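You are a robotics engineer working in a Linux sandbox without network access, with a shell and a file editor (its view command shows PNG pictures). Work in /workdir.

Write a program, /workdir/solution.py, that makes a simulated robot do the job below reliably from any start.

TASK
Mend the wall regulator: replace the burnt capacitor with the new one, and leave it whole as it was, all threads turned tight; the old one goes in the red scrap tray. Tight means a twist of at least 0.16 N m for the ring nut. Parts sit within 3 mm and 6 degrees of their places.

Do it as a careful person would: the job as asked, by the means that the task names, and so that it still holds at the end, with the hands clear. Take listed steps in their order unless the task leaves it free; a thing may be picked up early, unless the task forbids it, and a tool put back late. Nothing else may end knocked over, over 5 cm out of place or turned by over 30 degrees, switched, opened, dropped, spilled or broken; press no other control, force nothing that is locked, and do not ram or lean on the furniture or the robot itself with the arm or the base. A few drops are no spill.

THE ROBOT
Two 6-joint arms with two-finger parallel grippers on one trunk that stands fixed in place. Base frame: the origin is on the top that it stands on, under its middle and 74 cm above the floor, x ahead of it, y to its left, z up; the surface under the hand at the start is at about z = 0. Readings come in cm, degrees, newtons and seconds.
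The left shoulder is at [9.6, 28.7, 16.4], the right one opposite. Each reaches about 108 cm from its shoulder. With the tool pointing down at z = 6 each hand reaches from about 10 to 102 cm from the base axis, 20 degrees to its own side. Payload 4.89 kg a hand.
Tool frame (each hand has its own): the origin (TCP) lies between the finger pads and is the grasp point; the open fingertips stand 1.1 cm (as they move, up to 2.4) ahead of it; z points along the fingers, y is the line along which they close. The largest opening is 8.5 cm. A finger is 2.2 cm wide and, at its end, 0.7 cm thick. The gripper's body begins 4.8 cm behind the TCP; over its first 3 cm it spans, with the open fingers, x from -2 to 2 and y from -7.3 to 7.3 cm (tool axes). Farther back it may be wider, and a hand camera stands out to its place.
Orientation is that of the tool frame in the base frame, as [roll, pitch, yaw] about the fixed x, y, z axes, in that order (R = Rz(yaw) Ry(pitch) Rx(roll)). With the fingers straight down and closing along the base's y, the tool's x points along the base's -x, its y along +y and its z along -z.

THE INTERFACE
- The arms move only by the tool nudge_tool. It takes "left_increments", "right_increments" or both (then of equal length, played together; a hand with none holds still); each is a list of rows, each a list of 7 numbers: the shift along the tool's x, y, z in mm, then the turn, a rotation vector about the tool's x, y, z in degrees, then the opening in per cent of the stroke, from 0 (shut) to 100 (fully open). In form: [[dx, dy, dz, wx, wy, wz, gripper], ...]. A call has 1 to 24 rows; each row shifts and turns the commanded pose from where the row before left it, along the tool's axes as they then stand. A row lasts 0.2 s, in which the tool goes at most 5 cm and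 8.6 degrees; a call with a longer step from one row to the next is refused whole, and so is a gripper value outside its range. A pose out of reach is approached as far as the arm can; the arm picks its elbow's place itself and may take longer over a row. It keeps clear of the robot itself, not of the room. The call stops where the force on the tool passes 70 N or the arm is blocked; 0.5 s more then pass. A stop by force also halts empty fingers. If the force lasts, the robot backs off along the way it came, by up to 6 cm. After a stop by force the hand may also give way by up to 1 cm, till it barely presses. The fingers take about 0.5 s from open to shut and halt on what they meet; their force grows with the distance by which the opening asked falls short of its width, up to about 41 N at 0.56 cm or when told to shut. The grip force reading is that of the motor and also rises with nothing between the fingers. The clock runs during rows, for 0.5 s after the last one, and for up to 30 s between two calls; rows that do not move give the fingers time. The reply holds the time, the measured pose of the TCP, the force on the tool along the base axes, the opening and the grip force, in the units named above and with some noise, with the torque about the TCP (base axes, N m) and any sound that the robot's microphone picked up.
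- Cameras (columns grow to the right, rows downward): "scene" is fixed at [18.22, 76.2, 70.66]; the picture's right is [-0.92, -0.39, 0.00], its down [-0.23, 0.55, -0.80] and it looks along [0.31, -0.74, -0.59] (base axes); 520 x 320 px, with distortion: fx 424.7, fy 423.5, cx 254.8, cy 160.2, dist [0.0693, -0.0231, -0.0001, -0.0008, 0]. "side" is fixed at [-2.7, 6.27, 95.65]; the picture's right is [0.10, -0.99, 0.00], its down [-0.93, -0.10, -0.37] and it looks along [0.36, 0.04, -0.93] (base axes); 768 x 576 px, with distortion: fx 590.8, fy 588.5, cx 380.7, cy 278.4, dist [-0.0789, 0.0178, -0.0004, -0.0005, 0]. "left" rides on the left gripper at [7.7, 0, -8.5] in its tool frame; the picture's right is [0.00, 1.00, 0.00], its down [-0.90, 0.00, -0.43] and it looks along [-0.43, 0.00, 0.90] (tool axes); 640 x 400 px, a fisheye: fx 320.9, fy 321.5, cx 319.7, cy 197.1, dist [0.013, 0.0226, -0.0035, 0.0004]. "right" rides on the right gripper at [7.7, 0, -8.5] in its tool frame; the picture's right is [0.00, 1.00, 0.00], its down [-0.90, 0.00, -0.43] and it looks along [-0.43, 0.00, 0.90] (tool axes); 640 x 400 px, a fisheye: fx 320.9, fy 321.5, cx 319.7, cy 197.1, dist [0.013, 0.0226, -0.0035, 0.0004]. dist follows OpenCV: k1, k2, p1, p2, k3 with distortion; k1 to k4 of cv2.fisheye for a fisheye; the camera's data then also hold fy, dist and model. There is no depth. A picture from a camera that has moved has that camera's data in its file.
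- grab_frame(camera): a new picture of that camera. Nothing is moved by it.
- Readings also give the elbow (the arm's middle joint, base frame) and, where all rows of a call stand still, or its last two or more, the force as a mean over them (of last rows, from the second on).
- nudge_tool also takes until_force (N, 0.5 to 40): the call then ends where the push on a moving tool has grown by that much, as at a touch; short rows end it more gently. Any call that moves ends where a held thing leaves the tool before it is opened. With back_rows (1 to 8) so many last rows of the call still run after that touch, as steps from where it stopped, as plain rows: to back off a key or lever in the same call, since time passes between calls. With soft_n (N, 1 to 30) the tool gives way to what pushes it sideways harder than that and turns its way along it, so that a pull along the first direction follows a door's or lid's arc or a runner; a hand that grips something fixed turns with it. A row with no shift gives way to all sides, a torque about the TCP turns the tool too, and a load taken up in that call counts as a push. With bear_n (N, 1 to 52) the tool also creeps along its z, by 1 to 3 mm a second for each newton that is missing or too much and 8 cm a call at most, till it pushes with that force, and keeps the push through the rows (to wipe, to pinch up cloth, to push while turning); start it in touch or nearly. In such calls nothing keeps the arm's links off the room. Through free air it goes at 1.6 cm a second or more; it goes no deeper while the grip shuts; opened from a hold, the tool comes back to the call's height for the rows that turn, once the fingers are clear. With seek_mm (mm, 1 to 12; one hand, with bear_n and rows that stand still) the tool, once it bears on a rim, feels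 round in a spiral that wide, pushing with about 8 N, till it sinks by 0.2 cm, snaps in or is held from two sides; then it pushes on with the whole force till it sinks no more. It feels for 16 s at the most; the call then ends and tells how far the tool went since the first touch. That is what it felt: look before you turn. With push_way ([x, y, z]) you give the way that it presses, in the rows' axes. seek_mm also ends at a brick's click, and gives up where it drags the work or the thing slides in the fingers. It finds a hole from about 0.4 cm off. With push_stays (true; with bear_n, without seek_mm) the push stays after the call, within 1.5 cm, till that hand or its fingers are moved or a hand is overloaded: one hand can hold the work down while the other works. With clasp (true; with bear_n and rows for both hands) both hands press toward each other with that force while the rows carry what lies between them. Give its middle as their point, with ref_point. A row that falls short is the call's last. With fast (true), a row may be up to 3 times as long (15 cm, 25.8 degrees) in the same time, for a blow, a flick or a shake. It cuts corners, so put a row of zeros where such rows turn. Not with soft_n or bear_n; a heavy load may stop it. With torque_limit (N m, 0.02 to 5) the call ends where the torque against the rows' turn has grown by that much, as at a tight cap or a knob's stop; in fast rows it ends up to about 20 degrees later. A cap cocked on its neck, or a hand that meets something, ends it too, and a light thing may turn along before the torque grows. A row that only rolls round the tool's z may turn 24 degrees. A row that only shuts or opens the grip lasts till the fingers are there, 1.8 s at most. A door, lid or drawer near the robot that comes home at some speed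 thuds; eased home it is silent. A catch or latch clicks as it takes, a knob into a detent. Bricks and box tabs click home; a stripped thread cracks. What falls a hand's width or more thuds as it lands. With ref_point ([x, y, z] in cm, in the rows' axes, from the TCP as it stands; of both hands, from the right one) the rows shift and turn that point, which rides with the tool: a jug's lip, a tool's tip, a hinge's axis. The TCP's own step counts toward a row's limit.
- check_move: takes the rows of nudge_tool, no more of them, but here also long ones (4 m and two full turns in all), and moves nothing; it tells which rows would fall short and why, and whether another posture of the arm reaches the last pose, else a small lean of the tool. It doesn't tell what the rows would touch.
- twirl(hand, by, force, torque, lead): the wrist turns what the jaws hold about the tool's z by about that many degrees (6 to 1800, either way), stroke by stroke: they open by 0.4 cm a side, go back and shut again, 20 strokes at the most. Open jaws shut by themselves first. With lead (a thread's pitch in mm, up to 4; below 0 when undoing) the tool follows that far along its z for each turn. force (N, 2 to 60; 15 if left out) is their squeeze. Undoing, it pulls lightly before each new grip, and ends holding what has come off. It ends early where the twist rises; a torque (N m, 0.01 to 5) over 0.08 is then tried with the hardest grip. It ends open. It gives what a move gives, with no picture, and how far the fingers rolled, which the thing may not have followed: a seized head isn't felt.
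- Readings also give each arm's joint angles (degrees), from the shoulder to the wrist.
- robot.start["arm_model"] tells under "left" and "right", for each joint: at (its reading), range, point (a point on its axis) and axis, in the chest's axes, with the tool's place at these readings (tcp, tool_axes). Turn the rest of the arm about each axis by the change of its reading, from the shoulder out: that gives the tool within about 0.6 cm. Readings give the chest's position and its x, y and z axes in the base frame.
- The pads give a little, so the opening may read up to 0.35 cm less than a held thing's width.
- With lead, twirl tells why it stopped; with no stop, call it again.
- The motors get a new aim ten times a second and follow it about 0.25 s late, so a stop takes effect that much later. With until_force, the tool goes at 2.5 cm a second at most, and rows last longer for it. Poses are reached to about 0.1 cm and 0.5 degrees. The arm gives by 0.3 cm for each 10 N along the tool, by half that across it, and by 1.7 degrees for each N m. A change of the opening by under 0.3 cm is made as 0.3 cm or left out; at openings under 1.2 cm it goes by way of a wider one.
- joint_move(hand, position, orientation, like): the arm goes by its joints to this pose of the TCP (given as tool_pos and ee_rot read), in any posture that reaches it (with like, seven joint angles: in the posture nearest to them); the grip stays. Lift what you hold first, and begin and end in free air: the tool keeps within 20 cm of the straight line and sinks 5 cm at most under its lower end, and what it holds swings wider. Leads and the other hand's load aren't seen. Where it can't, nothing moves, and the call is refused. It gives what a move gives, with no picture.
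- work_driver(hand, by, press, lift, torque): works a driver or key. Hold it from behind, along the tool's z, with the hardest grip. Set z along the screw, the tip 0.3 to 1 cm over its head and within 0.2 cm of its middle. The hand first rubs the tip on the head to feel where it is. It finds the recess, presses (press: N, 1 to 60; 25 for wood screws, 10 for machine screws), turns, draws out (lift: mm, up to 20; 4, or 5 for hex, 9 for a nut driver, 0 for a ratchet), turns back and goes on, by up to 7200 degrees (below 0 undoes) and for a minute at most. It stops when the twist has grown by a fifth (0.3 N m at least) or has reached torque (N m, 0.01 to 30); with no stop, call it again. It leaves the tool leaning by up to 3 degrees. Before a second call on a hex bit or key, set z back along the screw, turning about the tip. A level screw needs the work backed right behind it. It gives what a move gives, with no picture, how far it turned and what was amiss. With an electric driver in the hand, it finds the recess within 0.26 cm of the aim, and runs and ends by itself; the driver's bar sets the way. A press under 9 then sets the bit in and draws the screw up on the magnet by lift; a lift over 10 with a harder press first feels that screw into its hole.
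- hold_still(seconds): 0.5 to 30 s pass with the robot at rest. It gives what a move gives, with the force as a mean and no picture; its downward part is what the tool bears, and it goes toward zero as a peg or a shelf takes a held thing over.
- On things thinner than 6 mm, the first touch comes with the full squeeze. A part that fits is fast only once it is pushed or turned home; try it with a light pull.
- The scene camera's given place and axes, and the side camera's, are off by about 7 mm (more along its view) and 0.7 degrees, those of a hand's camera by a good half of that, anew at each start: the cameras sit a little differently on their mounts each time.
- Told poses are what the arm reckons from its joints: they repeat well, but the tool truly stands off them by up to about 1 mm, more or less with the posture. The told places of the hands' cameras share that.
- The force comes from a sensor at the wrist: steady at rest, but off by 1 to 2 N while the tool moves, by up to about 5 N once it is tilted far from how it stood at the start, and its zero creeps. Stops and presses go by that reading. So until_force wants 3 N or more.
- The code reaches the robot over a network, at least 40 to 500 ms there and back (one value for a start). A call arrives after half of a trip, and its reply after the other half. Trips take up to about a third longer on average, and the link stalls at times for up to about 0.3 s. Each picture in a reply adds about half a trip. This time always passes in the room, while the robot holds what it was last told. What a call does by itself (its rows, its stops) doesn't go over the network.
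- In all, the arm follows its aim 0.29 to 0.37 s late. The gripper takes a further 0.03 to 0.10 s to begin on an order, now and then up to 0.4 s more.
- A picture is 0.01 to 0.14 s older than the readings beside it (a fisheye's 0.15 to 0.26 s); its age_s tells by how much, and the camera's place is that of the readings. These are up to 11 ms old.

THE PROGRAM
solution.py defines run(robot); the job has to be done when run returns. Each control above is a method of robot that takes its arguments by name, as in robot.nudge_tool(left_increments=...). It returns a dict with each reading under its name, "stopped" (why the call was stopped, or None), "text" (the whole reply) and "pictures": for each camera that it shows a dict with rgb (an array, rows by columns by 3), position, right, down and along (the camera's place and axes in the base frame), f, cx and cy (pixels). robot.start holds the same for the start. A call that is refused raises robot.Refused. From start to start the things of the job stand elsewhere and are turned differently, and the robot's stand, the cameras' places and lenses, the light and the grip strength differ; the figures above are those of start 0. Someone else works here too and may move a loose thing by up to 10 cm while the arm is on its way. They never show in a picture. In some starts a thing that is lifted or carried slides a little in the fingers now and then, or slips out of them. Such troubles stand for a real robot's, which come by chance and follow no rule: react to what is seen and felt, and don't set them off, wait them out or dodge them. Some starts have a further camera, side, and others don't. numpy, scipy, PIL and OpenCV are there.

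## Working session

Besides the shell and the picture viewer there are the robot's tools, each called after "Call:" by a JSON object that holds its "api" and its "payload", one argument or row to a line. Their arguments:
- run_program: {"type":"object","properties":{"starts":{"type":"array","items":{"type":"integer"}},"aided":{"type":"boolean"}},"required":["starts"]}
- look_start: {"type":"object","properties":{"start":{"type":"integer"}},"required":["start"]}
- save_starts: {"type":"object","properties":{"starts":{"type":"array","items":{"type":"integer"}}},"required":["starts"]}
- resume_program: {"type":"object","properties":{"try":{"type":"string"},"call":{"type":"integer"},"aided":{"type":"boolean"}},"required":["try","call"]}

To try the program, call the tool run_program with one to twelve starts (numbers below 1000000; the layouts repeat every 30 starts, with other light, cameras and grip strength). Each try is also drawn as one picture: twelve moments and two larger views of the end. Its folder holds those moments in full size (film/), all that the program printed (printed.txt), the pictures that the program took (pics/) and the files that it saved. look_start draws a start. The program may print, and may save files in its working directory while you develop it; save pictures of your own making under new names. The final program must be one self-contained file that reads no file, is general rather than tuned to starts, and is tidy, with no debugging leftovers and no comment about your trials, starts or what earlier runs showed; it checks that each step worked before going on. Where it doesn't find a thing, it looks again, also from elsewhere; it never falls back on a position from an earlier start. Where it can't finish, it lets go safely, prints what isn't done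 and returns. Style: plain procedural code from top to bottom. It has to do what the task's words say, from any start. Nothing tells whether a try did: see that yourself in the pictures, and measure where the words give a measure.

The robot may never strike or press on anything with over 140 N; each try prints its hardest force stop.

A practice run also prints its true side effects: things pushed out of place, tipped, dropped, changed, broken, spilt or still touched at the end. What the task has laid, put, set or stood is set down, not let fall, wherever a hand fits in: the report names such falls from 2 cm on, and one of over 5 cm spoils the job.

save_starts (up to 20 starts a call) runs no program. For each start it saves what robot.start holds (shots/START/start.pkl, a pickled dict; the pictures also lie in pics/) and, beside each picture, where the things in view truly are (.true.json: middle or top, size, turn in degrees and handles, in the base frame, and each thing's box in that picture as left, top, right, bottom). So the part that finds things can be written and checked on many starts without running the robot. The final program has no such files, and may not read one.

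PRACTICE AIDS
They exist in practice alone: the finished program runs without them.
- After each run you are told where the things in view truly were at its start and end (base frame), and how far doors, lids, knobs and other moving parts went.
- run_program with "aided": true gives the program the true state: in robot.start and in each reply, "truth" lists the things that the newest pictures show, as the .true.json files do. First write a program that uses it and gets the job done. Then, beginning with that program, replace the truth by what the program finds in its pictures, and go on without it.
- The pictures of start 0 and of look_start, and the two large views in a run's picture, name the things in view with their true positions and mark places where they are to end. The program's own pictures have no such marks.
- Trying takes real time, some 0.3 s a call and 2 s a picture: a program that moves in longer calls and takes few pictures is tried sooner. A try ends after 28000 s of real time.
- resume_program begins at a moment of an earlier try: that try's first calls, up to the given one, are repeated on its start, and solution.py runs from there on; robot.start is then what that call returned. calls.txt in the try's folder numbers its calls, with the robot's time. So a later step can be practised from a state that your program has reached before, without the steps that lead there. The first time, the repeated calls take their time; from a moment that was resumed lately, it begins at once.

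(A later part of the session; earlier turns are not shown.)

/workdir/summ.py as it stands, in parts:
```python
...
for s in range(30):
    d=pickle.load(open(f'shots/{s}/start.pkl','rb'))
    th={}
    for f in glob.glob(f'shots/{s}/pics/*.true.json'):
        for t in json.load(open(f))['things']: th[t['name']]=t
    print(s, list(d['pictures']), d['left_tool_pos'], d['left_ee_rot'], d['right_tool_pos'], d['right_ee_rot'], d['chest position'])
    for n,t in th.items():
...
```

Call:
{"api": "run_program", "payload": {
  "starts": [29],
  "aided": true
}}

```text
start 29: the program ran to its end; ended at 250 s after 175 calls; force stops 0; side effects: wr base is still touched; wr cover is still touched; wr knob is still touched; picture: runs/018_start29/film.png
truly, at the start (base frame, cm): regulator base middle [27.4, -1.1, 2.8], turned -83.0 degrees; new capacitor middle [33.3, 12.3, 1.1], turned 40.0 degrees; regulator cover middle [27.4, -1.1, 1.9], turned -83.0 degrees; ring nut middle [27.7, -3.3, 3.9], turned -83.0 degrees; speed knob middle [27.7, -3.3, 5.4], turned -83.0 degrees; red scrap tray top [13.1, -13.9, 0.4], turned 5.0 degrees; regulator leaflet middle [53.8, 14.2, 13.3], turned -84.0 degrees
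truly, at the end (base frame, cm): regulator base middle [27.4, -1.3, 3.4], turned -84.0 degrees; new capacitor middle [33.3, 12.3, 1.1], turned 40.0 degrees; regulator cover middle [27.4, -1.3, 2.6], turned -83.0 degrees; ring nut middle [27.7, -3.5, 4.6], turned -83.0 degrees; speed knob middle [27.7, -3.5, 6.0], turned -84.0 degrees; red scrap tray top [13.1, -13.9, 0.4], turned 5.0 degrees; scrap tray middle [13.1, -13.9, 1.3], turned 5.0 degrees; regulator leaflet middle [53.8, 14.2, 13.3], turned -84.0 degrees
] F [-9.4, -5.6, 49.0] T [-0.51, -0.03, -0.02] w 0.0 37.2 stop 
press t 221.3 right [27.88, -4.12, 8.65] [-179.6, 20.3, -82.5] F [-8.9, -3.6, 54.0] T [-0.37, -0.08, -0.04] w 0.0 37.5 stop 
 t 223.1 right [27.7, -4.25, 9.41] [179.4, 19.7, -83.3] F [-1.6, 0.7, 0.6] T [-0.13, -0.22, -0.08] w 0.0 28.5 stop 
   truth speed knob [27.7, -3.4, 5.4] -84.0 0 [4.6, 6.2]
grip t 225.3 right [27.72, -4.26, 9.47] [179.4, 19.7, -83.3] F [-1.3, 0.7, 0.7] T [-0.13, -0.18, -0.07] w 4.21 0.0 stop 
 t 227.3 right [27.71, -4.15, 7.33] [180.0, 19.9, -83.1] F [-1.3, 1.0, 1.0] T [-0.2, -0.18, -0.04] w 4.21 0.0 stop 
grip t 229.6 right [27.76, -4.19, 7.36] [-179.8, 20.0, -83.1] F [0.1, 3.1, 0.7] T [-0.12, -0.21, -0.08] w 2.99 47.1 stop 
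pull t 230.9 right [27.8, -4.16, 7.37] [-179.8, 19.9, -83.1] F [-0.2, 1.8, 0.5] T [-0.09, -0.24, -0.07] w 2.99 46.8 stop 
pull t 233.1 right [27.81, -4.19, 7.44] [-179.8, 19.9, -83.1] F [0.2, 2.9, -1.6] T [-0.08, -0.22, -0.08] w 2.99 46.5 stop 
pull t 234.4 right [27.81, -4.18, 7.49] [-179.8, 19.9, -83.1] F [0.4, 2.8, -3.1] T [-0.08, -0.24, -0.09] w 2.99 46.6 stop 
pull t 235.7 right [27.81, -4.17, 7.57] [-179.8, 19.8, -83.1] F [0.3, 2.2, -7.3] T [-0.19, -0.23, -0.08] w 2.99 47.2 stop 
pull t 237.1 right [27.8, -4.19, 7.62] [-179.7, 19.8, -83.1] F [0.7, 2.9, -8.6] T [-0.18, -0.24, -0.08] w 2.99 46.8 stop 
pull t 238.4 right [27.77, -4.22, 7.7] [-179.7, 19.8, -83.1] F [1.4, 3.9, -10.8] T [-0.24, -0.22, -0.08] w 2.99 47.0 stop 
pull t 239.7 right [27.79, -4.18, 7.74] [-179.7, 19.7, -83.1] F [1.0, 2.5, -11.5] T [-0.22, -0.27, -0.09] w 2.99 46.4 stop 
pull t 241.0 right [27.78, -4.2, 7.75] [-179.7, 19.7, -83.1] F [1.5, 3.8, -12.0] T [-0.25, -0.26, -0.09] w 2.99 46.6 stop 
pull t 242.3 right [27.76, -4.22, 7.82] [-179.7, 19.7, -83.1] F [2.2, 4.5, -13.8] T [-0.24, -0.25, -0.09] w 2.99 46.4 stop 
pull t 243.6 right [27.76, -4.21, 7.86] [-179.7, 19.6, -83.1] F [2.4, 4.4, -15.2] T [-0.24, -0.26, -0.1] w 2.99 46.8 stop 
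pull t 244.9 right [27.76, -4.2, 7.91] [-179.7, 19.6, -83.1] F [2.6, 3.4, -16.2] T [-0.25, -0.26, -0.09] w 2.99 47.3 stop 
pull t 246.3 right [27.74, -4.23, 7.94] [-179.7, 19.6, -83.1] F [3.0, 4.6, -17.2] T [-0.24, -0.28, -0.1] w 2.99 46.8 stop 
pull t 247.7 right [27.75, -4.21, 8.0] [-179.7, 19.5, -83.2] F [3.6, 5.1, -19.5] T [-0.2, -0.32, -0.11] w 2.99 47.3 stop 
pull t 249.0 right [27.75, -4.18, 8.03] [-179.7, 19.5, -83.2] F [3.6, 4.2, -19.8] T [-0.27, -0.31, -0.11] w 2.99 46.8 stop 
   truth speed knob [27.7, -3.5, 6.0] -84.0 0 [5.3, 6.8]
```

```bash
cd /workdir; cat runs/018_start29/printed.txt | sed -E 's/\[-?1[78][0-9]\.[0-9], [0-9.]+, -8[0-9.]+\]//; s/T \[[^]]*\]//' | cut -c1-130 | sed -n '10,175p'
```

```text
 t 20.5 right [28.02, -5.36, 10.71]  F [-1.8, 0.4, 1.0]  w 4.23 0.0 stop 
 t 23.1 right [27.76, -4.24, 7.33]  F [-1.8, 0.4, 1.3]  w 4.23 0.0 stop 
grip t 24.6 right [27.78, -4.25, 7.33]  F [-1.9, -0.8, 3.5]  w 2.99 46.7 stop 
pull t 26.9 right [27.77, -4.22, 7.4]  F [-0.8, 0.8, -0.6]  w 2.99 47.0 stop 
pull t 28.2 right [27.77, -4.2, 7.39]  F [-0.9, 0.3, -2.1]  w 2.99 46.8 stop 
pull t 29.6 right [27.79, -4.2, 7.48]  F [-0.5, 0.0, -3.9]  w 2.99 45.9 stop 
pull t 30.9 right [27.77, -4.24, 7.53]  F [0.2, 1.5, -5.5]  w 2.99 47.2 stop 
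pull t 32.3 right [27.78, -4.23, 7.54]  F [0.2, 0.7, -6.0]  w 2.99 46.8 stop 
pull t 33.7 right [27.78, -4.19, 7.6]  F [0.0, -0.1, -10.8]  w 2.99 46.9 stop 
pull t 35.0 right [27.76, -4.22, 7.64]  F [0.1, 0.5, -12.6]  w 2.99 47.1 stop 
pull t 36.4 right [27.74, -4.21, 7.76]  F [0.7, 1.4, -14.6]  w 2.99 46.6 stop 
pull t 37.7 right [27.75, -4.18, 7.79]  F [0.7, 0.5, -15.7]  w 2.99 46.7 stop 
pull t 39.0 right [27.74, -4.21, 7.86]  F [1.4, 1.6, -17.6]  w 2.99 46.9 stop 
pull t 40.4 right [27.82, -4.21, 7.92]  F [-0.2, 1.1, -19.1]  w 2.99 46.7 stop 
pull t 41.6 right [27.81, -4.24, 7.95]  F [0.7, 1.0, -19.1]  w 2.99 46.9 stop 
pull t 43.0 right [27.79, -4.18, 8.02]  F [0.8, 1.3, -21.0]  w 2.99 47.1 stop 
pull t 44.3 right [27.79, -4.17, 8.07]  F [0.8, 0.0, -22.7]  w 2.99 46.6 stop 
   truth speed knob [27.7, -3.3, 7.0] -84.0 0 [6.2, 7.8]
 t 46.3 right [27.74, -4.41, 9.48]  F [-1.4, 1.5, 0.7]  w 2.99 47.0 stop 
   truth speed knob [27.6, -3.5, 7.6] -83.0 0 [6.8, 8.4]
=== push to 5
 t 50.5 right [27.85, -4.29, 7.46]  F [-2.0, 0.5, 1.7]  w 2.99 46.6 stop stopped in row 12 (right hand): the force on the tool cha
push t 51.9 right [27.85, -4.28, 7.45]  F [-2.1, 0.5, 3.9]  w 2.99 47.1 stop 
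push t 53.3 right [27.86, -4.29, 7.45]  F [-2.3, 0.1, 6.0]  w 2.99 47.3 stop 
push t 54.6 right [27.86, -4.3, 7.45]  F [-1.8, 0.5, 4.9]  w 2.99 46.6 stop 
push t 55.9 right [27.87, -4.29, 7.44]  F [-3.0, 1.1, 10.7]  w 2.99 46.5 stop 
   truth speed knob [27.7, -3.4, 5.5] -84.0 0 [4.7, 6.3]
pull t 57.9 right [27.88, -4.31, 7.44]  F [-3.5, 0.5, 9.5]  w 2.99 46.4 stop 
pull t 59.2 right [27.88, -4.31, 7.45]  F [-2.3, 2.6, 3.2]  w 2.99 46.8 stop 
pull t 60.6 right [27.88, -4.3, 7.45]  F [-2.5, 1.5, 4.4]  w 2.99 46.5 stop 
pull t 63.0 right [27.87, -4.3, 7.45]  F [-2.4, 1.3, 3.2]  w 2.99 47.5 stop 
pull t 64.2 right [27.87, -4.3, 7.46]  F [-2.0, 1.0, 1.3]  w 2.99 47.3 stop 
pull t 65.5 right [27.85, -4.29, 7.54]  F [-2.0, 1.2, 0.6]  w 2.99 46.9 stop 
pull t 66.9 right [27.85, -4.27, 7.66]  F [-2.0, 0.9, 0.4]  w 2.99 46.9 stop 
pull t 68.2 right [27.87, -4.28, 7.75]  F [-1.8, 1.0, 0.6]  w 2.99 46.8 stop 
pull t 69.5 right [27.87, -4.28, 7.86]  F [-1.8, 0.8, 0.6]  w 2.99 46.8 stop 
pull t 70.9 right [27.85, -4.27, 7.94]  F [-1.6, 0.8, 0.5]  w 2.99 46.4 stop 
pull t 72.2 right [27.86, -4.27, 8.03]  F [-1.8, 0.7, 0.6]  w 2.99 46.7 stop 
pull t 73.5 right [27.86, -4.3, 8.13]  F [-1.8, 0.6, 0.9]  w 2.99 46.9 stop 
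pull t 74.8 right [27.85, -4.28, 8.24]  F [-1.7, 0.5, 0.9]  w 2.99 46.4 stop 
pull t 76.2 right [27.87, -4.27, 8.31]  F [-2.0, 0.6, 1.0]  w 2.99 47.6 stop 
   truth speed knob [27.7, -3.4, 6.4] -84.0 0 [5.6, 7.2]
 t 78.2 right [27.76, -4.24, 8.81]  F [-1.9, 0.9, 0.5]  w 2.99 46.7 stop 
=== push to 12
 t 81.2 right [27.82, -4.24, 7.47]  F [-1.3, 0.7, 1.5]  w 2.99 46.9 stop stopped in row 9 (right hand): the force on the tool chan
push t 82.5 right [27.82, -4.24, 7.46]  F [-1.7, 1.0, 3.6]  w 2.99 46.7 stop 
push t 83.8 right [27.84, -4.23, 7.45]  F [-2.4, 0.6, 6.6]  w 2.99 47.1 stop 
push t 85.2 right [27.85, -4.24, 7.45]  F [-1.8, 0.5, 6.6]  w 2.99 47.0 stop 
push t 86.5 right [27.81, -4.22, 7.45]  F [-2.1, -1.9, 9.0]  w 2.99 46.4 stop 
push t 87.9 right [27.87, -4.23, 7.45]  F [-1.3, 2.1, 7.9]  w 2.99 46.4 stop 
push t 89.2 right [27.82, -4.23, 7.45]  F [-0.8, 2.1, 6.5]  w 2.99 47.1 stop 
push t 90.5 right [27.86, -4.24, 7.42]  F [-1.8, -0.6, 11.2]  w 2.99 46.4 stop 
push t 91.9 right [27.85, -4.25, 7.4]  F [-2.9, -3.0, 15.3]  w 2.99 47.3 stop 
push t 93.2 right [27.9, -4.25, 7.37]  F [-2.0, 2.0, 11.7]  w 2.99 47.1 stop 
push t 94.5 right [27.86, -4.22, 7.33]  F [-0.9, 3.0, 13.5]  w 2.99 47.0 stop 
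push t 95.9 right [27.89, -4.26, 7.29]  F [-1.2, 3.8, 12.0]  w 2.99 46.5 stop 
push t 97.2 right [27.85, -4.23, 7.25]  F [-2.1, 1.2, 16.4]  w 2.99 47.0 stop 
   truth speed knob [27.8, -3.4, 5.5] -83.0 0 [4.7, 6.2]
pull t 99.2 right [27.84, -4.23, 7.24]  F [-2.4, -0.5, 16.5]  w 2.99 46.4 stop 
pull t 100.5 right [27.85, -4.23, 7.23]  F [-3.6, -1.0, 18.7]  w 2.99 46.4 stop 
pull t 101.8 right [27.82, -4.21, 7.25]  F [-1.2, 2.0, 7.0]  w 2.99 46.5 stop 
pull t 103.2 right [27.83, -4.26, 7.25]  F [-1.6, 1.8, 7.1]  w 2.99 46.7 stop 
pull t 104.6 right [27.8, -4.21, 7.25]  F [-1.0, 1.4, 4.8]  w 2.99 47.1 stop 
pull t 105.9 right [27.83, -4.19, 7.25]  F [-2.1, 0.9, 6.5]  w 2.99 47.4 stop 
pull t 107.2 right [27.81, -4.25, 7.26]  F [-1.5, 1.9, 4.1]  w 2.99 47.0 stop 
   truth speed knob [27.7, -3.4, 5.5] -84.0 1 [4.7, 6.3]
 t 109.4 right [27.76, -4.22, 8.72]  F [-1.7, 1.0, 0.8]  w 2.99 46.5 stop 
=== push to 20
 t 112.2 right [27.79, -4.2, 7.28]  F [-1.9, 1.0, 2.2]  w 2.99 47.0 stop stopped in row 8 (right hand): the force on the tool chan
push t 113.5 right [27.79, -4.24, 7.26]  F [-0.8, 3.0, 3.8]  w 2.99 47.0 stop 
push t 114.8 right [27.79, -4.24, 7.25]  F [-1.6, 1.9, 4.3]  w 2.99 47.2 stop 
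push t 116.2 right [27.8, -4.24, 7.25]  F [-2.2, 1.2, 7.1]  w 2.99 47.3 stop 
push t 117.5 right [27.78, -4.21, 7.25]  F [-0.7, 2.3, 6.7]  w 2.99 47.3 stop 
push t 119.0 right [27.79, -4.22, 7.25]  F [-0.5, 2.2, 6.4]  w 2.99 46.6 stop 
push t 120.3 right [27.82, -4.25, 7.23]  F [-3.5, -2.2, 14.7]  w 2.99 46.1 stop 
push t 121.6 right [27.8, -4.22, 7.23]  F [-2.4, -0.4, 18.6]  w 2.99 46.6 stop 
push t 122.9 right [27.8, -4.28, 7.24]  F [-1.1, 2.9, 12.2]  w 2.99 47.1 stop 
push t 124.3 right [27.8, -4.26, 7.23]  F [-0.7, 2.4, 16.7]  w 2.99 46.9 stop 
push t 125.6 right [27.82, -4.22, 7.21]  F [-3.4, -1.6, 26.3]  w 2.99 46.3 stop 
   truth speed knob [27.7, -3.4, 5.5] -84.0 0 [4.7, 6.2]
pull t 127.7 right [27.84, -4.3, 7.23]  F [-1.2, 4.6, 11.2]  w 2.99 46.8 stop 
pull t 129.0 right [27.8, -4.25, 7.24]  F [-0.8, 1.8, 9.2]  w 2.99 46.5 stop 
pull t 130.3 right [27.83, -4.26, 7.23]  F [-2.4, -0.5, 10.5]  w 2.99 46.9 stop 
pull t 131.6 right [27.79, -4.23, 7.21]  F [-1.3, 1.8, 4.7]  w 2.99 47.4 stop 
pull t 132.9 right [27.81, -4.24, 7.21]  F [-2.1, 0.7, 7.7]  w 2.99 47.1 stop 
pull t 134.3 right [27.81, -4.23, 7.21]  F [-2.0, 0.8, 6.9]  w 2.99 47.2 stop 
pull t 135.6 right [27.82, -4.24, 7.22]  F [-2.0, 1.3, 4.7]  w 2.99 46.6 stop 
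   truth speed knob [27.7, -3.4, 5.5] -84.0 0 [4.7, 6.3]
 t 137.7 right [27.75, -4.22, 8.79]  F [-1.8, 1.1, 0.7]  w 2.99 46.9 stop 
=== push to 27
 t 140.0 right [27.71, -4.26, 8.05]  F [-0.8, 1.2, 0.5]  w 2.99 46.5 stop stopped in row 7 (right hand): the force on the tool cha
push t 141.3 right [27.73, -4.25, 8.0]  F [-0.3, 1.6, 1.9]  w 2.99 47.1 stop 
push t 142.7 right [27.73, -4.25, 8.0]  F [-0.2, 1.8, 2.1]  w 2.99 47.1 stop 
push t 144.1 right [27.78, -4.24, 7.78]  F [0.7, 1.8, 1.1]  w 2.99 46.5 stop 
push t 145.4 right [27.78, -4.24, 7.78]  F [0.6, 1.3, 0.9]  w 2.99 47.1 stop 
push t 146.8 right [27.78, -4.26, 7.73]  F [0.2, 3.1, 1.8]  w 2.99 47.2 stop 
push t 148.1 right [27.8, -4.25, 7.53]  F [-1.1, 1.7, 1.6]  w 2.99 46.7 stop 
push t 149.4 right [27.77, -4.26, 7.49]  F [1.2, 2.3, 2.2]  w 2.99 46.8 stop 
push t 150.8 right [27.76, -4.26, 7.49]  F [0.8, 2.3, 2.1]  w 2.99 46.9 stop 
push t 152.1 right [27.79, -4.27, 7.36]  F [0.2, 3.6, 2.1]  w 2.99 46.6 stop 
push t 153.4 right [27.79, -4.24, 7.26]  F [-0.3, 1.8, 1.5]  w 2.99 47.1 stop 
push t 154.8 right [27.76, -4.24, 7.25]  F [1.8, 2.6, 3.1]  w 2.99 46.9 stop 
push t 156.1 right [27.77, -4.25, 7.23]  F [-0.1, 3.4, 5.6]  w 2.99 46.6 stop 
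push t 157.4 right [27.78, -4.27, 7.22]  F [-0.8, 2.9, 8.8]  w 2.99 47.1 stop 
push t 158.8 right [27.79, -4.27, 7.22]  F [-1.1, 2.0, 9.6]  w 2.99 47.4 stop 
   truth speed knob [27.7, -3.5, 5.5] -84.0 0 [4.7, 6.3]
pull t 160.7 right [27.79, -4.26, 7.23]  F [-1.1, 2.7, 9.4]  w 2.99 46.4 stop 
pull t 162.1 right [27.76, -4.25, 7.23]  F [-0.4, 0.1, 6.2]  w 2.99 46.7 stop 
pull t 163.4 right [27.77, -4.27, 7.24]  F [0.2, 3.4, 4.1]  w 2.99 46.7 stop 
pull t 164.7 right [27.78, -4.26, 7.25]  F [-0.4, 1.4, 1.6]  w 2.99 47.0 stop 
pull t 166.0 right [27.76, -4.29, 7.33]  F [1.9, 3.1, -0.8]  w 2.99 46.6 stop 
pull t 167.4 right [27.77, -4.27, 7.37]  F [0.2, 1.9, -0.2]  w 2.99 46.7 stop 
pull t 168.8 right [27.76, -4.29, 7.44]  F [0.9, 3.4, -1.1]  w 2.99 46.7 stop 
pull t 170.1 right [27.81, -4.24, 7.63]  F [0.3, 2.3, -0.3]  w 2.99 47.2 stop 
pull t 171.4 right [27.79, -4.28, 7.7]  F [0.3, 3.7, -1.0]  w 2.99 46.6 stop 
pull t 172.7 right [27.79, -4.27, 7.79]  F [-0.3, 2.3, -0.3]  w 2.99 46.6 stop 
pull t 174.0 right [27.79, -4.31, 7.84]  F [0.2, 3.7, -0.4]  w 2.99 46.9 stop 
pull t 175.4 right [27.74, -4.31, 8.01]  F [-0.7, 2.8, 1.3]  w 2.99 46.8 stop 
pull t 176.7 right [27.74, -4.29, 8.11]  F [-1.9, 0.7, 0.3]  w 2.99 46.8 stop 
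pull t 178.1 right [27.73, -4.31, 8.21]  F [-1.8, 0.6, 0.4]  w 2.99 46.5 stop 
   truth speed knob [27.6, -3.5, 6.5] -84.0 0 [5.7, 7.2]
 t 180.0 right [27.74, -4.29, 8.81]  F [-1.5, 0.7, 0.2]  w 2.99 46.6 stop 
 t 183.2 right [27.85, -4.23, 7.25]  F [-1.7, 0.5, 1.4]  w 2.99 46.7 stop stopped in row 9 (right hand): the force on the tool cha
grip t 184.7 right [27.85, -4.22, 7.24]  F [-1.7, 0.6, 1.0]  w 4.29 0.2 stop 
 t 186.8 right [27.81, -4.24, 11.34]  F [-1.6, 0.9, 0.7]  w 4.29 0.1 stop 
grip t 188.5 right [27.82, -4.23, 11.34]  F [-1.6, 0.9, 0.8]  w 0.0 28.5 stop 
 t 190.2 right [27.74, -4.19, 9.08]  F [-1.5, 0.8, 1.3]  w 0.0 28.6 stop 
 t 191.8 right [27.76, -4.17, 8.9]  F [-1.5, 0.7, 1.9]  w 0.0 37.1 stop stopped in row 3 (right hand): the force on the tool chang
press t 193.2 right [27.77, -4.17, 8.89]  F [-1.8, 0.7, 3.7]  w 0.0 37.5 stop 
press t 194.5 right [27.78, -4.17, 8.88]  F [-2.5, 0.4, 6.6]  w 0.0 37.2 stop 
press t 195.8 right [27.78, -4.17, 8.87]  F [-3.2, -0.2, 9.3]  w 0.0 36.9 stop 
press t 197.2 right [27.79, -4.17, 8.87]  F [-3.1, -0.2, 9.2]  w 0.0 36.9 stop 
press t 198.5 right [27.78, -4.2, 8.85]  F [-3.6, -1.1, 11.7]  w 0.0 37.4 stop 
press t 199.9 right [27.79, -4.24, 8.8]  F [-4.2, -1.8, 14.1]  w 0.0 37.4 stop 
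press t 201.2 right [27.8, -4.25, 8.77]  F [-6.2, -4.2, 18.4]  w 0.0 36.8 stop 
press t 202.5 right [27.81, -4.24, 8.77]  F [-5.8, -3.8, 18.2]  w 0.0 37.0 stop 
press t 203.9 right [27.79, -4.24, 8.77]  F [-3.4, -2.7, 20.2]  w 0.0 36.7 stop 
press t 205.2 right [27.79, -4.24, 8.76]  F [-3.9, -3.7, 23.2]  w 0.0 37.0 stop 
press t 206.4 right [27.79, -4.24, 8.75]  F [-3.0, -0.2, 22.1]  w 0.0 37.2 stop 
press t 207.8 right [27.8, -4.24, 8.74]  F [-6.6, -0.7, 26.7]  w 0.0 36.8 stop 
press t 209.1 right [27.81, -4.23, 8.73]  F [-6.1, -6.8, 34.8]  w 0.0 37.1 stop 
press t 210.5 right [27.81, -4.22, 8.72]  F [-5.6, -4.8, 35.0]  w 0.0 37.3 stop 
press t 211.8 right [27.82, -4.22, 8.72]  F [-6.5, -5.0, 35.7]  w 0.0 36.9 stop 
press t 213.2 right [27.82, -4.19, 8.72]  F [-8.2, -8.0, 41.6]  w 0.0 36.5 stop 
press t 214.5 right [27.83, -4.18, 8.72]  F [-4.9, 0.5, 32.9]  w 0.0 37.0 stop 
press t 215.9 right [27.83, -4.14, 8.69]  F [-9.1, -6.2, 43.4]  w 0.0 36.6 stop 
   >> ['heard: snap']
press t 217.2 right [27.85, -4.14, 8.68]  F [-10.2, -8.8, 50.3]  w 0.0 37.0 stop 
press t 218.6 right [27.86, -4.12, 8.66]  F [-6.2, -0.8, 42.9]  w 0.0 37.1 stop 
press t 220.0 right [27.87, -4.11, 8.66]  F [-9.4, -5.6, 49.0]  w 0.0 37.2 stop 
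press t 221.3 right [27.88, -4.12, 8.65]  F [-8.9, -3.6, 54.0]  w 0.0 37.5 stop 
 t 223.1 right [27.7, -4.25, 9.41]  F [-1.6, 0.7, 0.6]  w 0.0 28.5 stop 
   truth speed knob [27.7, -3.4, 5.4] -84.0 0 [4.6, 6.2]
grip t 225.3 right [27.72, -4.26, 9.47]  F [-1.3, 0.7, 0.7]  w 4.21 0.0 stop 
 t 227.3 right [27.71, -4.15, 7.33]  F [-1.3, 1.0, 1.0]  w 4.21 0.0 stop 
grip t 229.6 right [27.76, -4.19, 7.36]  F [0.1, 3.1, 0.7]  w 2.99 47.1 stop 
pull t 230.9 right [27.8, -4.16, 7.37]  F [-0.2, 1.8, 0.5]  w 2.99 46.8 stop 
pull t 233.1 right [27.81, -4.19, 7.44]  F [0.2, 2.9, -1.6]  w 2.99 46.5 stop 
pull t 234.4 right [27.81, -4.18, 7.49]  F [0.4, 2.8, -3.1]  w 2.99 46.6 stop 
pull t 235.7 right [27.81, -4.17, 7.57]  F [0.3, 2.2, -7.3]  w 2.99 47.2 stop 
pull t 237.1 right [27.8, -4.19, 7.62]  F [0.7, 2.9, -8.6]  w 2.99 46.8 stop 
pull t 238.4 right [27.77, -4.22, 7.7]  F [1.4, 3.9, -10.8]  w 2.99 47.0 stop 
pull t 239.7 right [27.79, -4.18, 7.74]  F [1.0, 2.5, -11.5]  w 2.99 46.4 stop 
pull t 241.0 right [27.78, -4.2, 7.75]  F [1.5, 3.8, -12.0]  w 2.99 46.6 stop 
pull t 242.3 right [27.76, -4.22, 7.82]  F [2.2, 4.5, -13.8]  w 2.99 46.4 stop 
pull t 243.6 right [27.76, -4.21, 7.86]  F [2.4, 4.4, -15.2]  w 2.99 46.8 stop 
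```

```bash
cd /workdir; cat summ.py; cat > lay.py <<'EOF'
import json,glob,pickle,numpy as np,cv2
def things(s):
    out={}
    for f in sorted(glob.glob(f'shots/{s}/pics/*.true.json')):
        for t in json.load(open(f))['things']: out[t['name']]=t
    return out
if __name__=='__main__':
    tiles=[]
    for s in range(30):
        T=things(s); k=4
        im=np.full((80*k,100*k,3),255,np.uint8)
        P=lambda x,y:(int((55-y)*k),int((72-x)*k))
        def rect(c,sz,yaw,col,th=-1):
            a=np.radians(yaw);R=np.array([[np.cos(a),-np.sin(a)],[np.sin(a),np.cos(a)]])
            pts=[P(*(np.array(c[:2])+R@[sx*sz[0]/2,sy*sz[1]/2])) for sx,sy in[(1,1),(1,-1),(-1,-1),(-1,1)]]
            cv2.fillPoly(im,[np.array(pts)],col)
        for g in range(-40,60,10): cv2.line(im,P(-8,g),P(72,g),(230,230,230) if g else (150,150,150))
        for g in range(0,80,10): cv2.line(im,P(g,-45),P(g,55),(230,230,230))
        for n,t in T.items():
            if n=='regulator leaflet': rect(t['centre'],t['size'],t['yaw'],(170,170,170))
            if n=='regulator cover': rect(t['centre'],t['size'],t['yaw'],(100,180,200))
            if n=='new capacitor': rect(t['centre'],t['size'],t['yaw'],(0,160,0))
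            if n=='red scrap tray': rect(t['top'],[11,9],t['yaw'],(0,0,220))
        if 'speed knob' in T: cv2.circle(im,P(*T['speed knob']['centre'][:2]),6,(0,0,0),-1)
        for b in[(0,0,5),(6,42,8),(6,-42,8)]: cv2.circle(im,P(*b[:2]),b[2]*k,(80,80,80),2)
        st=pickle.load(open(f'shots/{s}/start.pkl','rb'))
        for h in('left','right'): cv2.drawMarker(im,P(*st[h+'_tool_pos'][:2]),(255,0,0))
        cv2.putText(im,str(s),(5,20),0,.7,(0,0,0),2); cv2.rectangle(im,(0,0),(im.shape[1]-1,im.shape[0]-1),(0,0,0))
        tiles.append(im)
        print(s,*[(n[:13],np.round(t.get('centre',t.get('top'))[:2],0).tolist(),t['yaw']) for n,t in T.items() if n in('regulator cover','new capacitor','red scrap tray','regulator leaflet')],{tuple(t['size']) for n,t in T.items()} if s<0 else '')
    cv2.imwrite('v/lay.png',np.vstack([np.hstack(tiles[i:i+5]) for i in range(0,30,5)]))
    print({(n,tuple(t['size'])) for s in range(30) for n,t in things(s).items()})
EOF
python3 lay.py
```

```text
import pickle, json, glob, os
for s in range(30):
    d=pickle.load(open(f'shots/{s}/start.pkl','rb'))
    th={}
    for f in glob.glob(f'shots/{s}/pics/*.true.json'):
        for t in json.load(open(f))['things']: th[t['name']]=t
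    print(s, list(d['pictures']), d['left_tool_pos'], d['left_ee_rot'], d['right_tool_pos'], d['right_ee_rot'], d['chest position'])
    for n,t in th.items():
        if n=='red scrap tray': continue
        print('    ',n,t.get('centre',t.get('top')),t['size'],t['yaw'],t.get('foot_top_z'))
0 ('new capacitor', [30.0, -1.0], -117.0) ('regulator cov', [27.0, 13.0], -134.0) ('red scrap tra', [26.0, -12.0], -90.0) ('regulator lea', [54.0, 6.0], -98.0) 
1 ('new capacitor', [32.0, -3.0], 91.0) ('regulator cov', [13.0, -0.0], -7.0) ('red scrap tra', [35.0, 13.0], 103.0) ('regulator lea', [56.0, 18.0], -78.0) 
2 ('new capacitor', [31.0, -2.0], -44.0) ('regulator cov', [32.0, 13.0], -106.0) ('red scrap tra', [17.0, 10.0], 79.0) ('regulator lea', [56.0, 8.0], -87.0) 
3 ('new capacitor', [10.0, 18.0], 75.0) ('regulator cov', [15.0, 11.0], -159.0) ('red scrap tra', [23.0, -5.0], -92.0) ('regulator lea', [41.0, 22.0], -89.0) 
4 ('new capacitor', [18.0, 13.0], 131.0) ('regulator cov', [24.0, 5.0], -15.0) ('red scrap tra', [31.0, -12.0], -90.0) ('regulator lea', [53.0, 24.0], -89.0) 
5 ('new capacitor', [19.0, 10.0], -144.0) ('regulator cov', [27.0, 10.0], -93.0) ('red scrap tra', [20.0, -12.0], -180.0) ('regulator lea', [54.0, 7.0], -76.0) 
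6 ('new capacitor', [24.0, 22.0], -165.0) ('regulator cov', [20.0, 9.0], -83.0) ('red scrap tra', [24.0, -8.0], -164.0) ('regulator lea', [47.0, 23.0], -71.0) 
7 ('new capacitor', [30.0, -2.0], -23.0) ('regulator cov', [29.0, 16.0], -31.0) ('red scrap tra', [26.0, -12.0], -90.0) ('regulator lea', [55.0, 4.0], -92.0) 
8 ('new capacitor', [39.0, 18.0], -169.0) ('regulator cov', [21.0, 20.0], -66.0) ('red scrap tra', [22.0, 1.0], 100.0) ('regulator lea', [56.0, 19.0], -95.0) 
9 ('new capacitor', [23.0, 12.0], 87.0) ('regulator cov', [11.0, -10.0], -104.0) ('red scrap tra', [28.0, -8.0], -89.0) ('regulator lea', [59.0, 7.0], -88.0) 
10 ('new capacitor', [7.0, 9.0], 158.0) ('regulator cov', [14.0, 19.0], -154.0) ('red scrap tra', [17.0, -4.0], 102.0) ('regulator lea', [46.0, 22.0], -92.0) 
11 ('new capacitor', [29.0, 15.0], -134.0) ('regulator cov', [37.0, -10.0], -89.0) ('red scrap tra', [20.0, -15.0], -58.0) ('regulator lea', [58.0, 7.0], -86.0) 
12 ('new capacitor', [31.0, -13.0], -71.0) ('regulator cov', [28.0, 3.0], -68.0) ('red scrap tra', [22.0, -12.0], 97.0) ('regulator lea', [57.0, 5.0], -85.0) 
13 ('new capacitor', [26.0, 14.0], 22.0) ('regulator cov', [14.0, 5.0], -52.0) ('red scrap tra', [22.0, -18.0], -170.0) ('regulator lea', [48.0, 5.0], -70.0) 
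14 ('new capacitor', [26.0, 7.0], 8.0) ('regulator cov', [30.0, 16.0], -85.0) ('red scrap tra', [17.0, 17.0], 132.0) ('regulator lea', [49.0, 21.0], -93.0) 
15 ('new capacitor', [14.0, 6.0], 35.0) ('regulator cov', [29.0, 8.0], -84.0) ('red scrap tra', [26.0, -9.0], -22.0) ('regulator lea', [55.0, 26.0], -79.0) 
16 ('new capacitor', [30.0, 4.0], 170.0) ('regulator cov', [29.0, 14.0], -100.0) ('red scrap tra', [14.0, -4.0], 96.0) ('regulator lea', [53.0, 23.0], -92.0) 
17 ('new capacitor', [24.0, 18.0], 102.0) ('regulator cov', [14.0, -1.0], -55.0) ('red scrap tra', [30.0, -1.0], 84.0) ('regulator lea', [52.0, 4.0], -94.0) 
18 ('new capacitor', [21.0, 29.0], -64.0) ('regulator cov', [16.0, 12.0], -79.0) ('red scrap tra', [36.0, 7.0], 80.0) ('regulator lea', [58.0, 15.0], -95.0) 
19 ('new capacitor', [30.0, 4.0], 132.0) ('regulator cov', [30.0, 17.0], -115.0) ('red scrap tra', [26.0, -14.0], 92.0) ('regulator lea', [50.0, 5.0], -94.0) 
20 ('new capacitor', [37.0, -8.0], -120.0) ('regulator cov', [24.0, 14.0], -127.0) ('red scrap tra', [25.0, -4.0], 125.0) ('regulator lea', [55.0, -1.0], -101.0) 
21 ('new capacitor', [32.0, 18.0], 144.0) ('regulator cov', [35.0, -6.0], -96.0) ('red scrap tra', [20.0, -9.0], 10.0) ('regulator lea', [55.0, 6.0], -84.0) 
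22 ('new capacitor', [25.0, -6.0], -31.0) ('regulator cov', [36.0, 7.0], -103.0) ('red scrap tra', [21.0, -17.0], -176.0) ('regulator lea', [61.0, 4.0], -90.0) 
23 ('new capacitor', [38.0, 9.0], 137.0) ('regulator cov', [23.0, 34.0], -130.0) ('red scrap tra', [25.0, 14.0], -131.0) ('regulator lea', [53.0, 21.0], -88.0) 
24 ('new capacitor', [12.0, 4.0], 175.0) ('regulator cov', [32.0, 24.0], -70.0) ('red scrap tra', [30.0, 5.0], -97.0) ('regulator lea', [52.0, 31.0], -94.0) 
25 ('new capacitor', [34.0, -3.0], 147.0) ('regulator cov', [26.0, 16.0], -48.0) ('red scrap tra', [23.0, -6.0], 166.0) ('regulator lea', [55.0, 14.0], -97.0) 
26 ('new capacitor', [24.0, 20.0], 28.0) ('regulator cov', [36.0, -4.0], -170.0) ('red scrap tra', [19.0, -2.0], -44.0) ('regulator lea', [57.0, 9.0], -94.0) 
27 ('new capacitor', [33.0, -6.0], 100.0) ('regulator cov', [26.0, 8.0], -93.0) ('red scrap tra', [13.0, -4.0], 81.0) ('regulator lea', [54.0, 6.0], -91.0) 
28 ('new capacitor', [38.0, 20.0], 8.0) ('regulator cov', [22.0, 12.0], -131.0) ('red scrap tra', [35.0, 0.0], 92.0) ('regulator lea', [59.0, 19.0], -106.0) 
29 ('new capacitor', [33.0, 12.0], 40.0) ('regulator cov', [27.0, -1.0], -83.0) ('red scrap tra', [13.0, -14.0], 5.0) ('regulator lea', [54.0, 14.0], -84.0) 
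{('regulator cover', (11.1, 5.9, 3.1)), ('new capacitor', (1.6, 3.0, 2.2)), ('red scrap tray', (10.0, 8.0)), ('regulator leaflet', (42.0, 19.3, 26.5)), ('scrap tray', (11.0, 9.0, 2.5)), ('speed knob', (3.0, 3.0, 1.6)), ('ring nut', (2.6, 2.6, 0.9)), ('regulator base', (11.1, 5.9, 5.6))}
```

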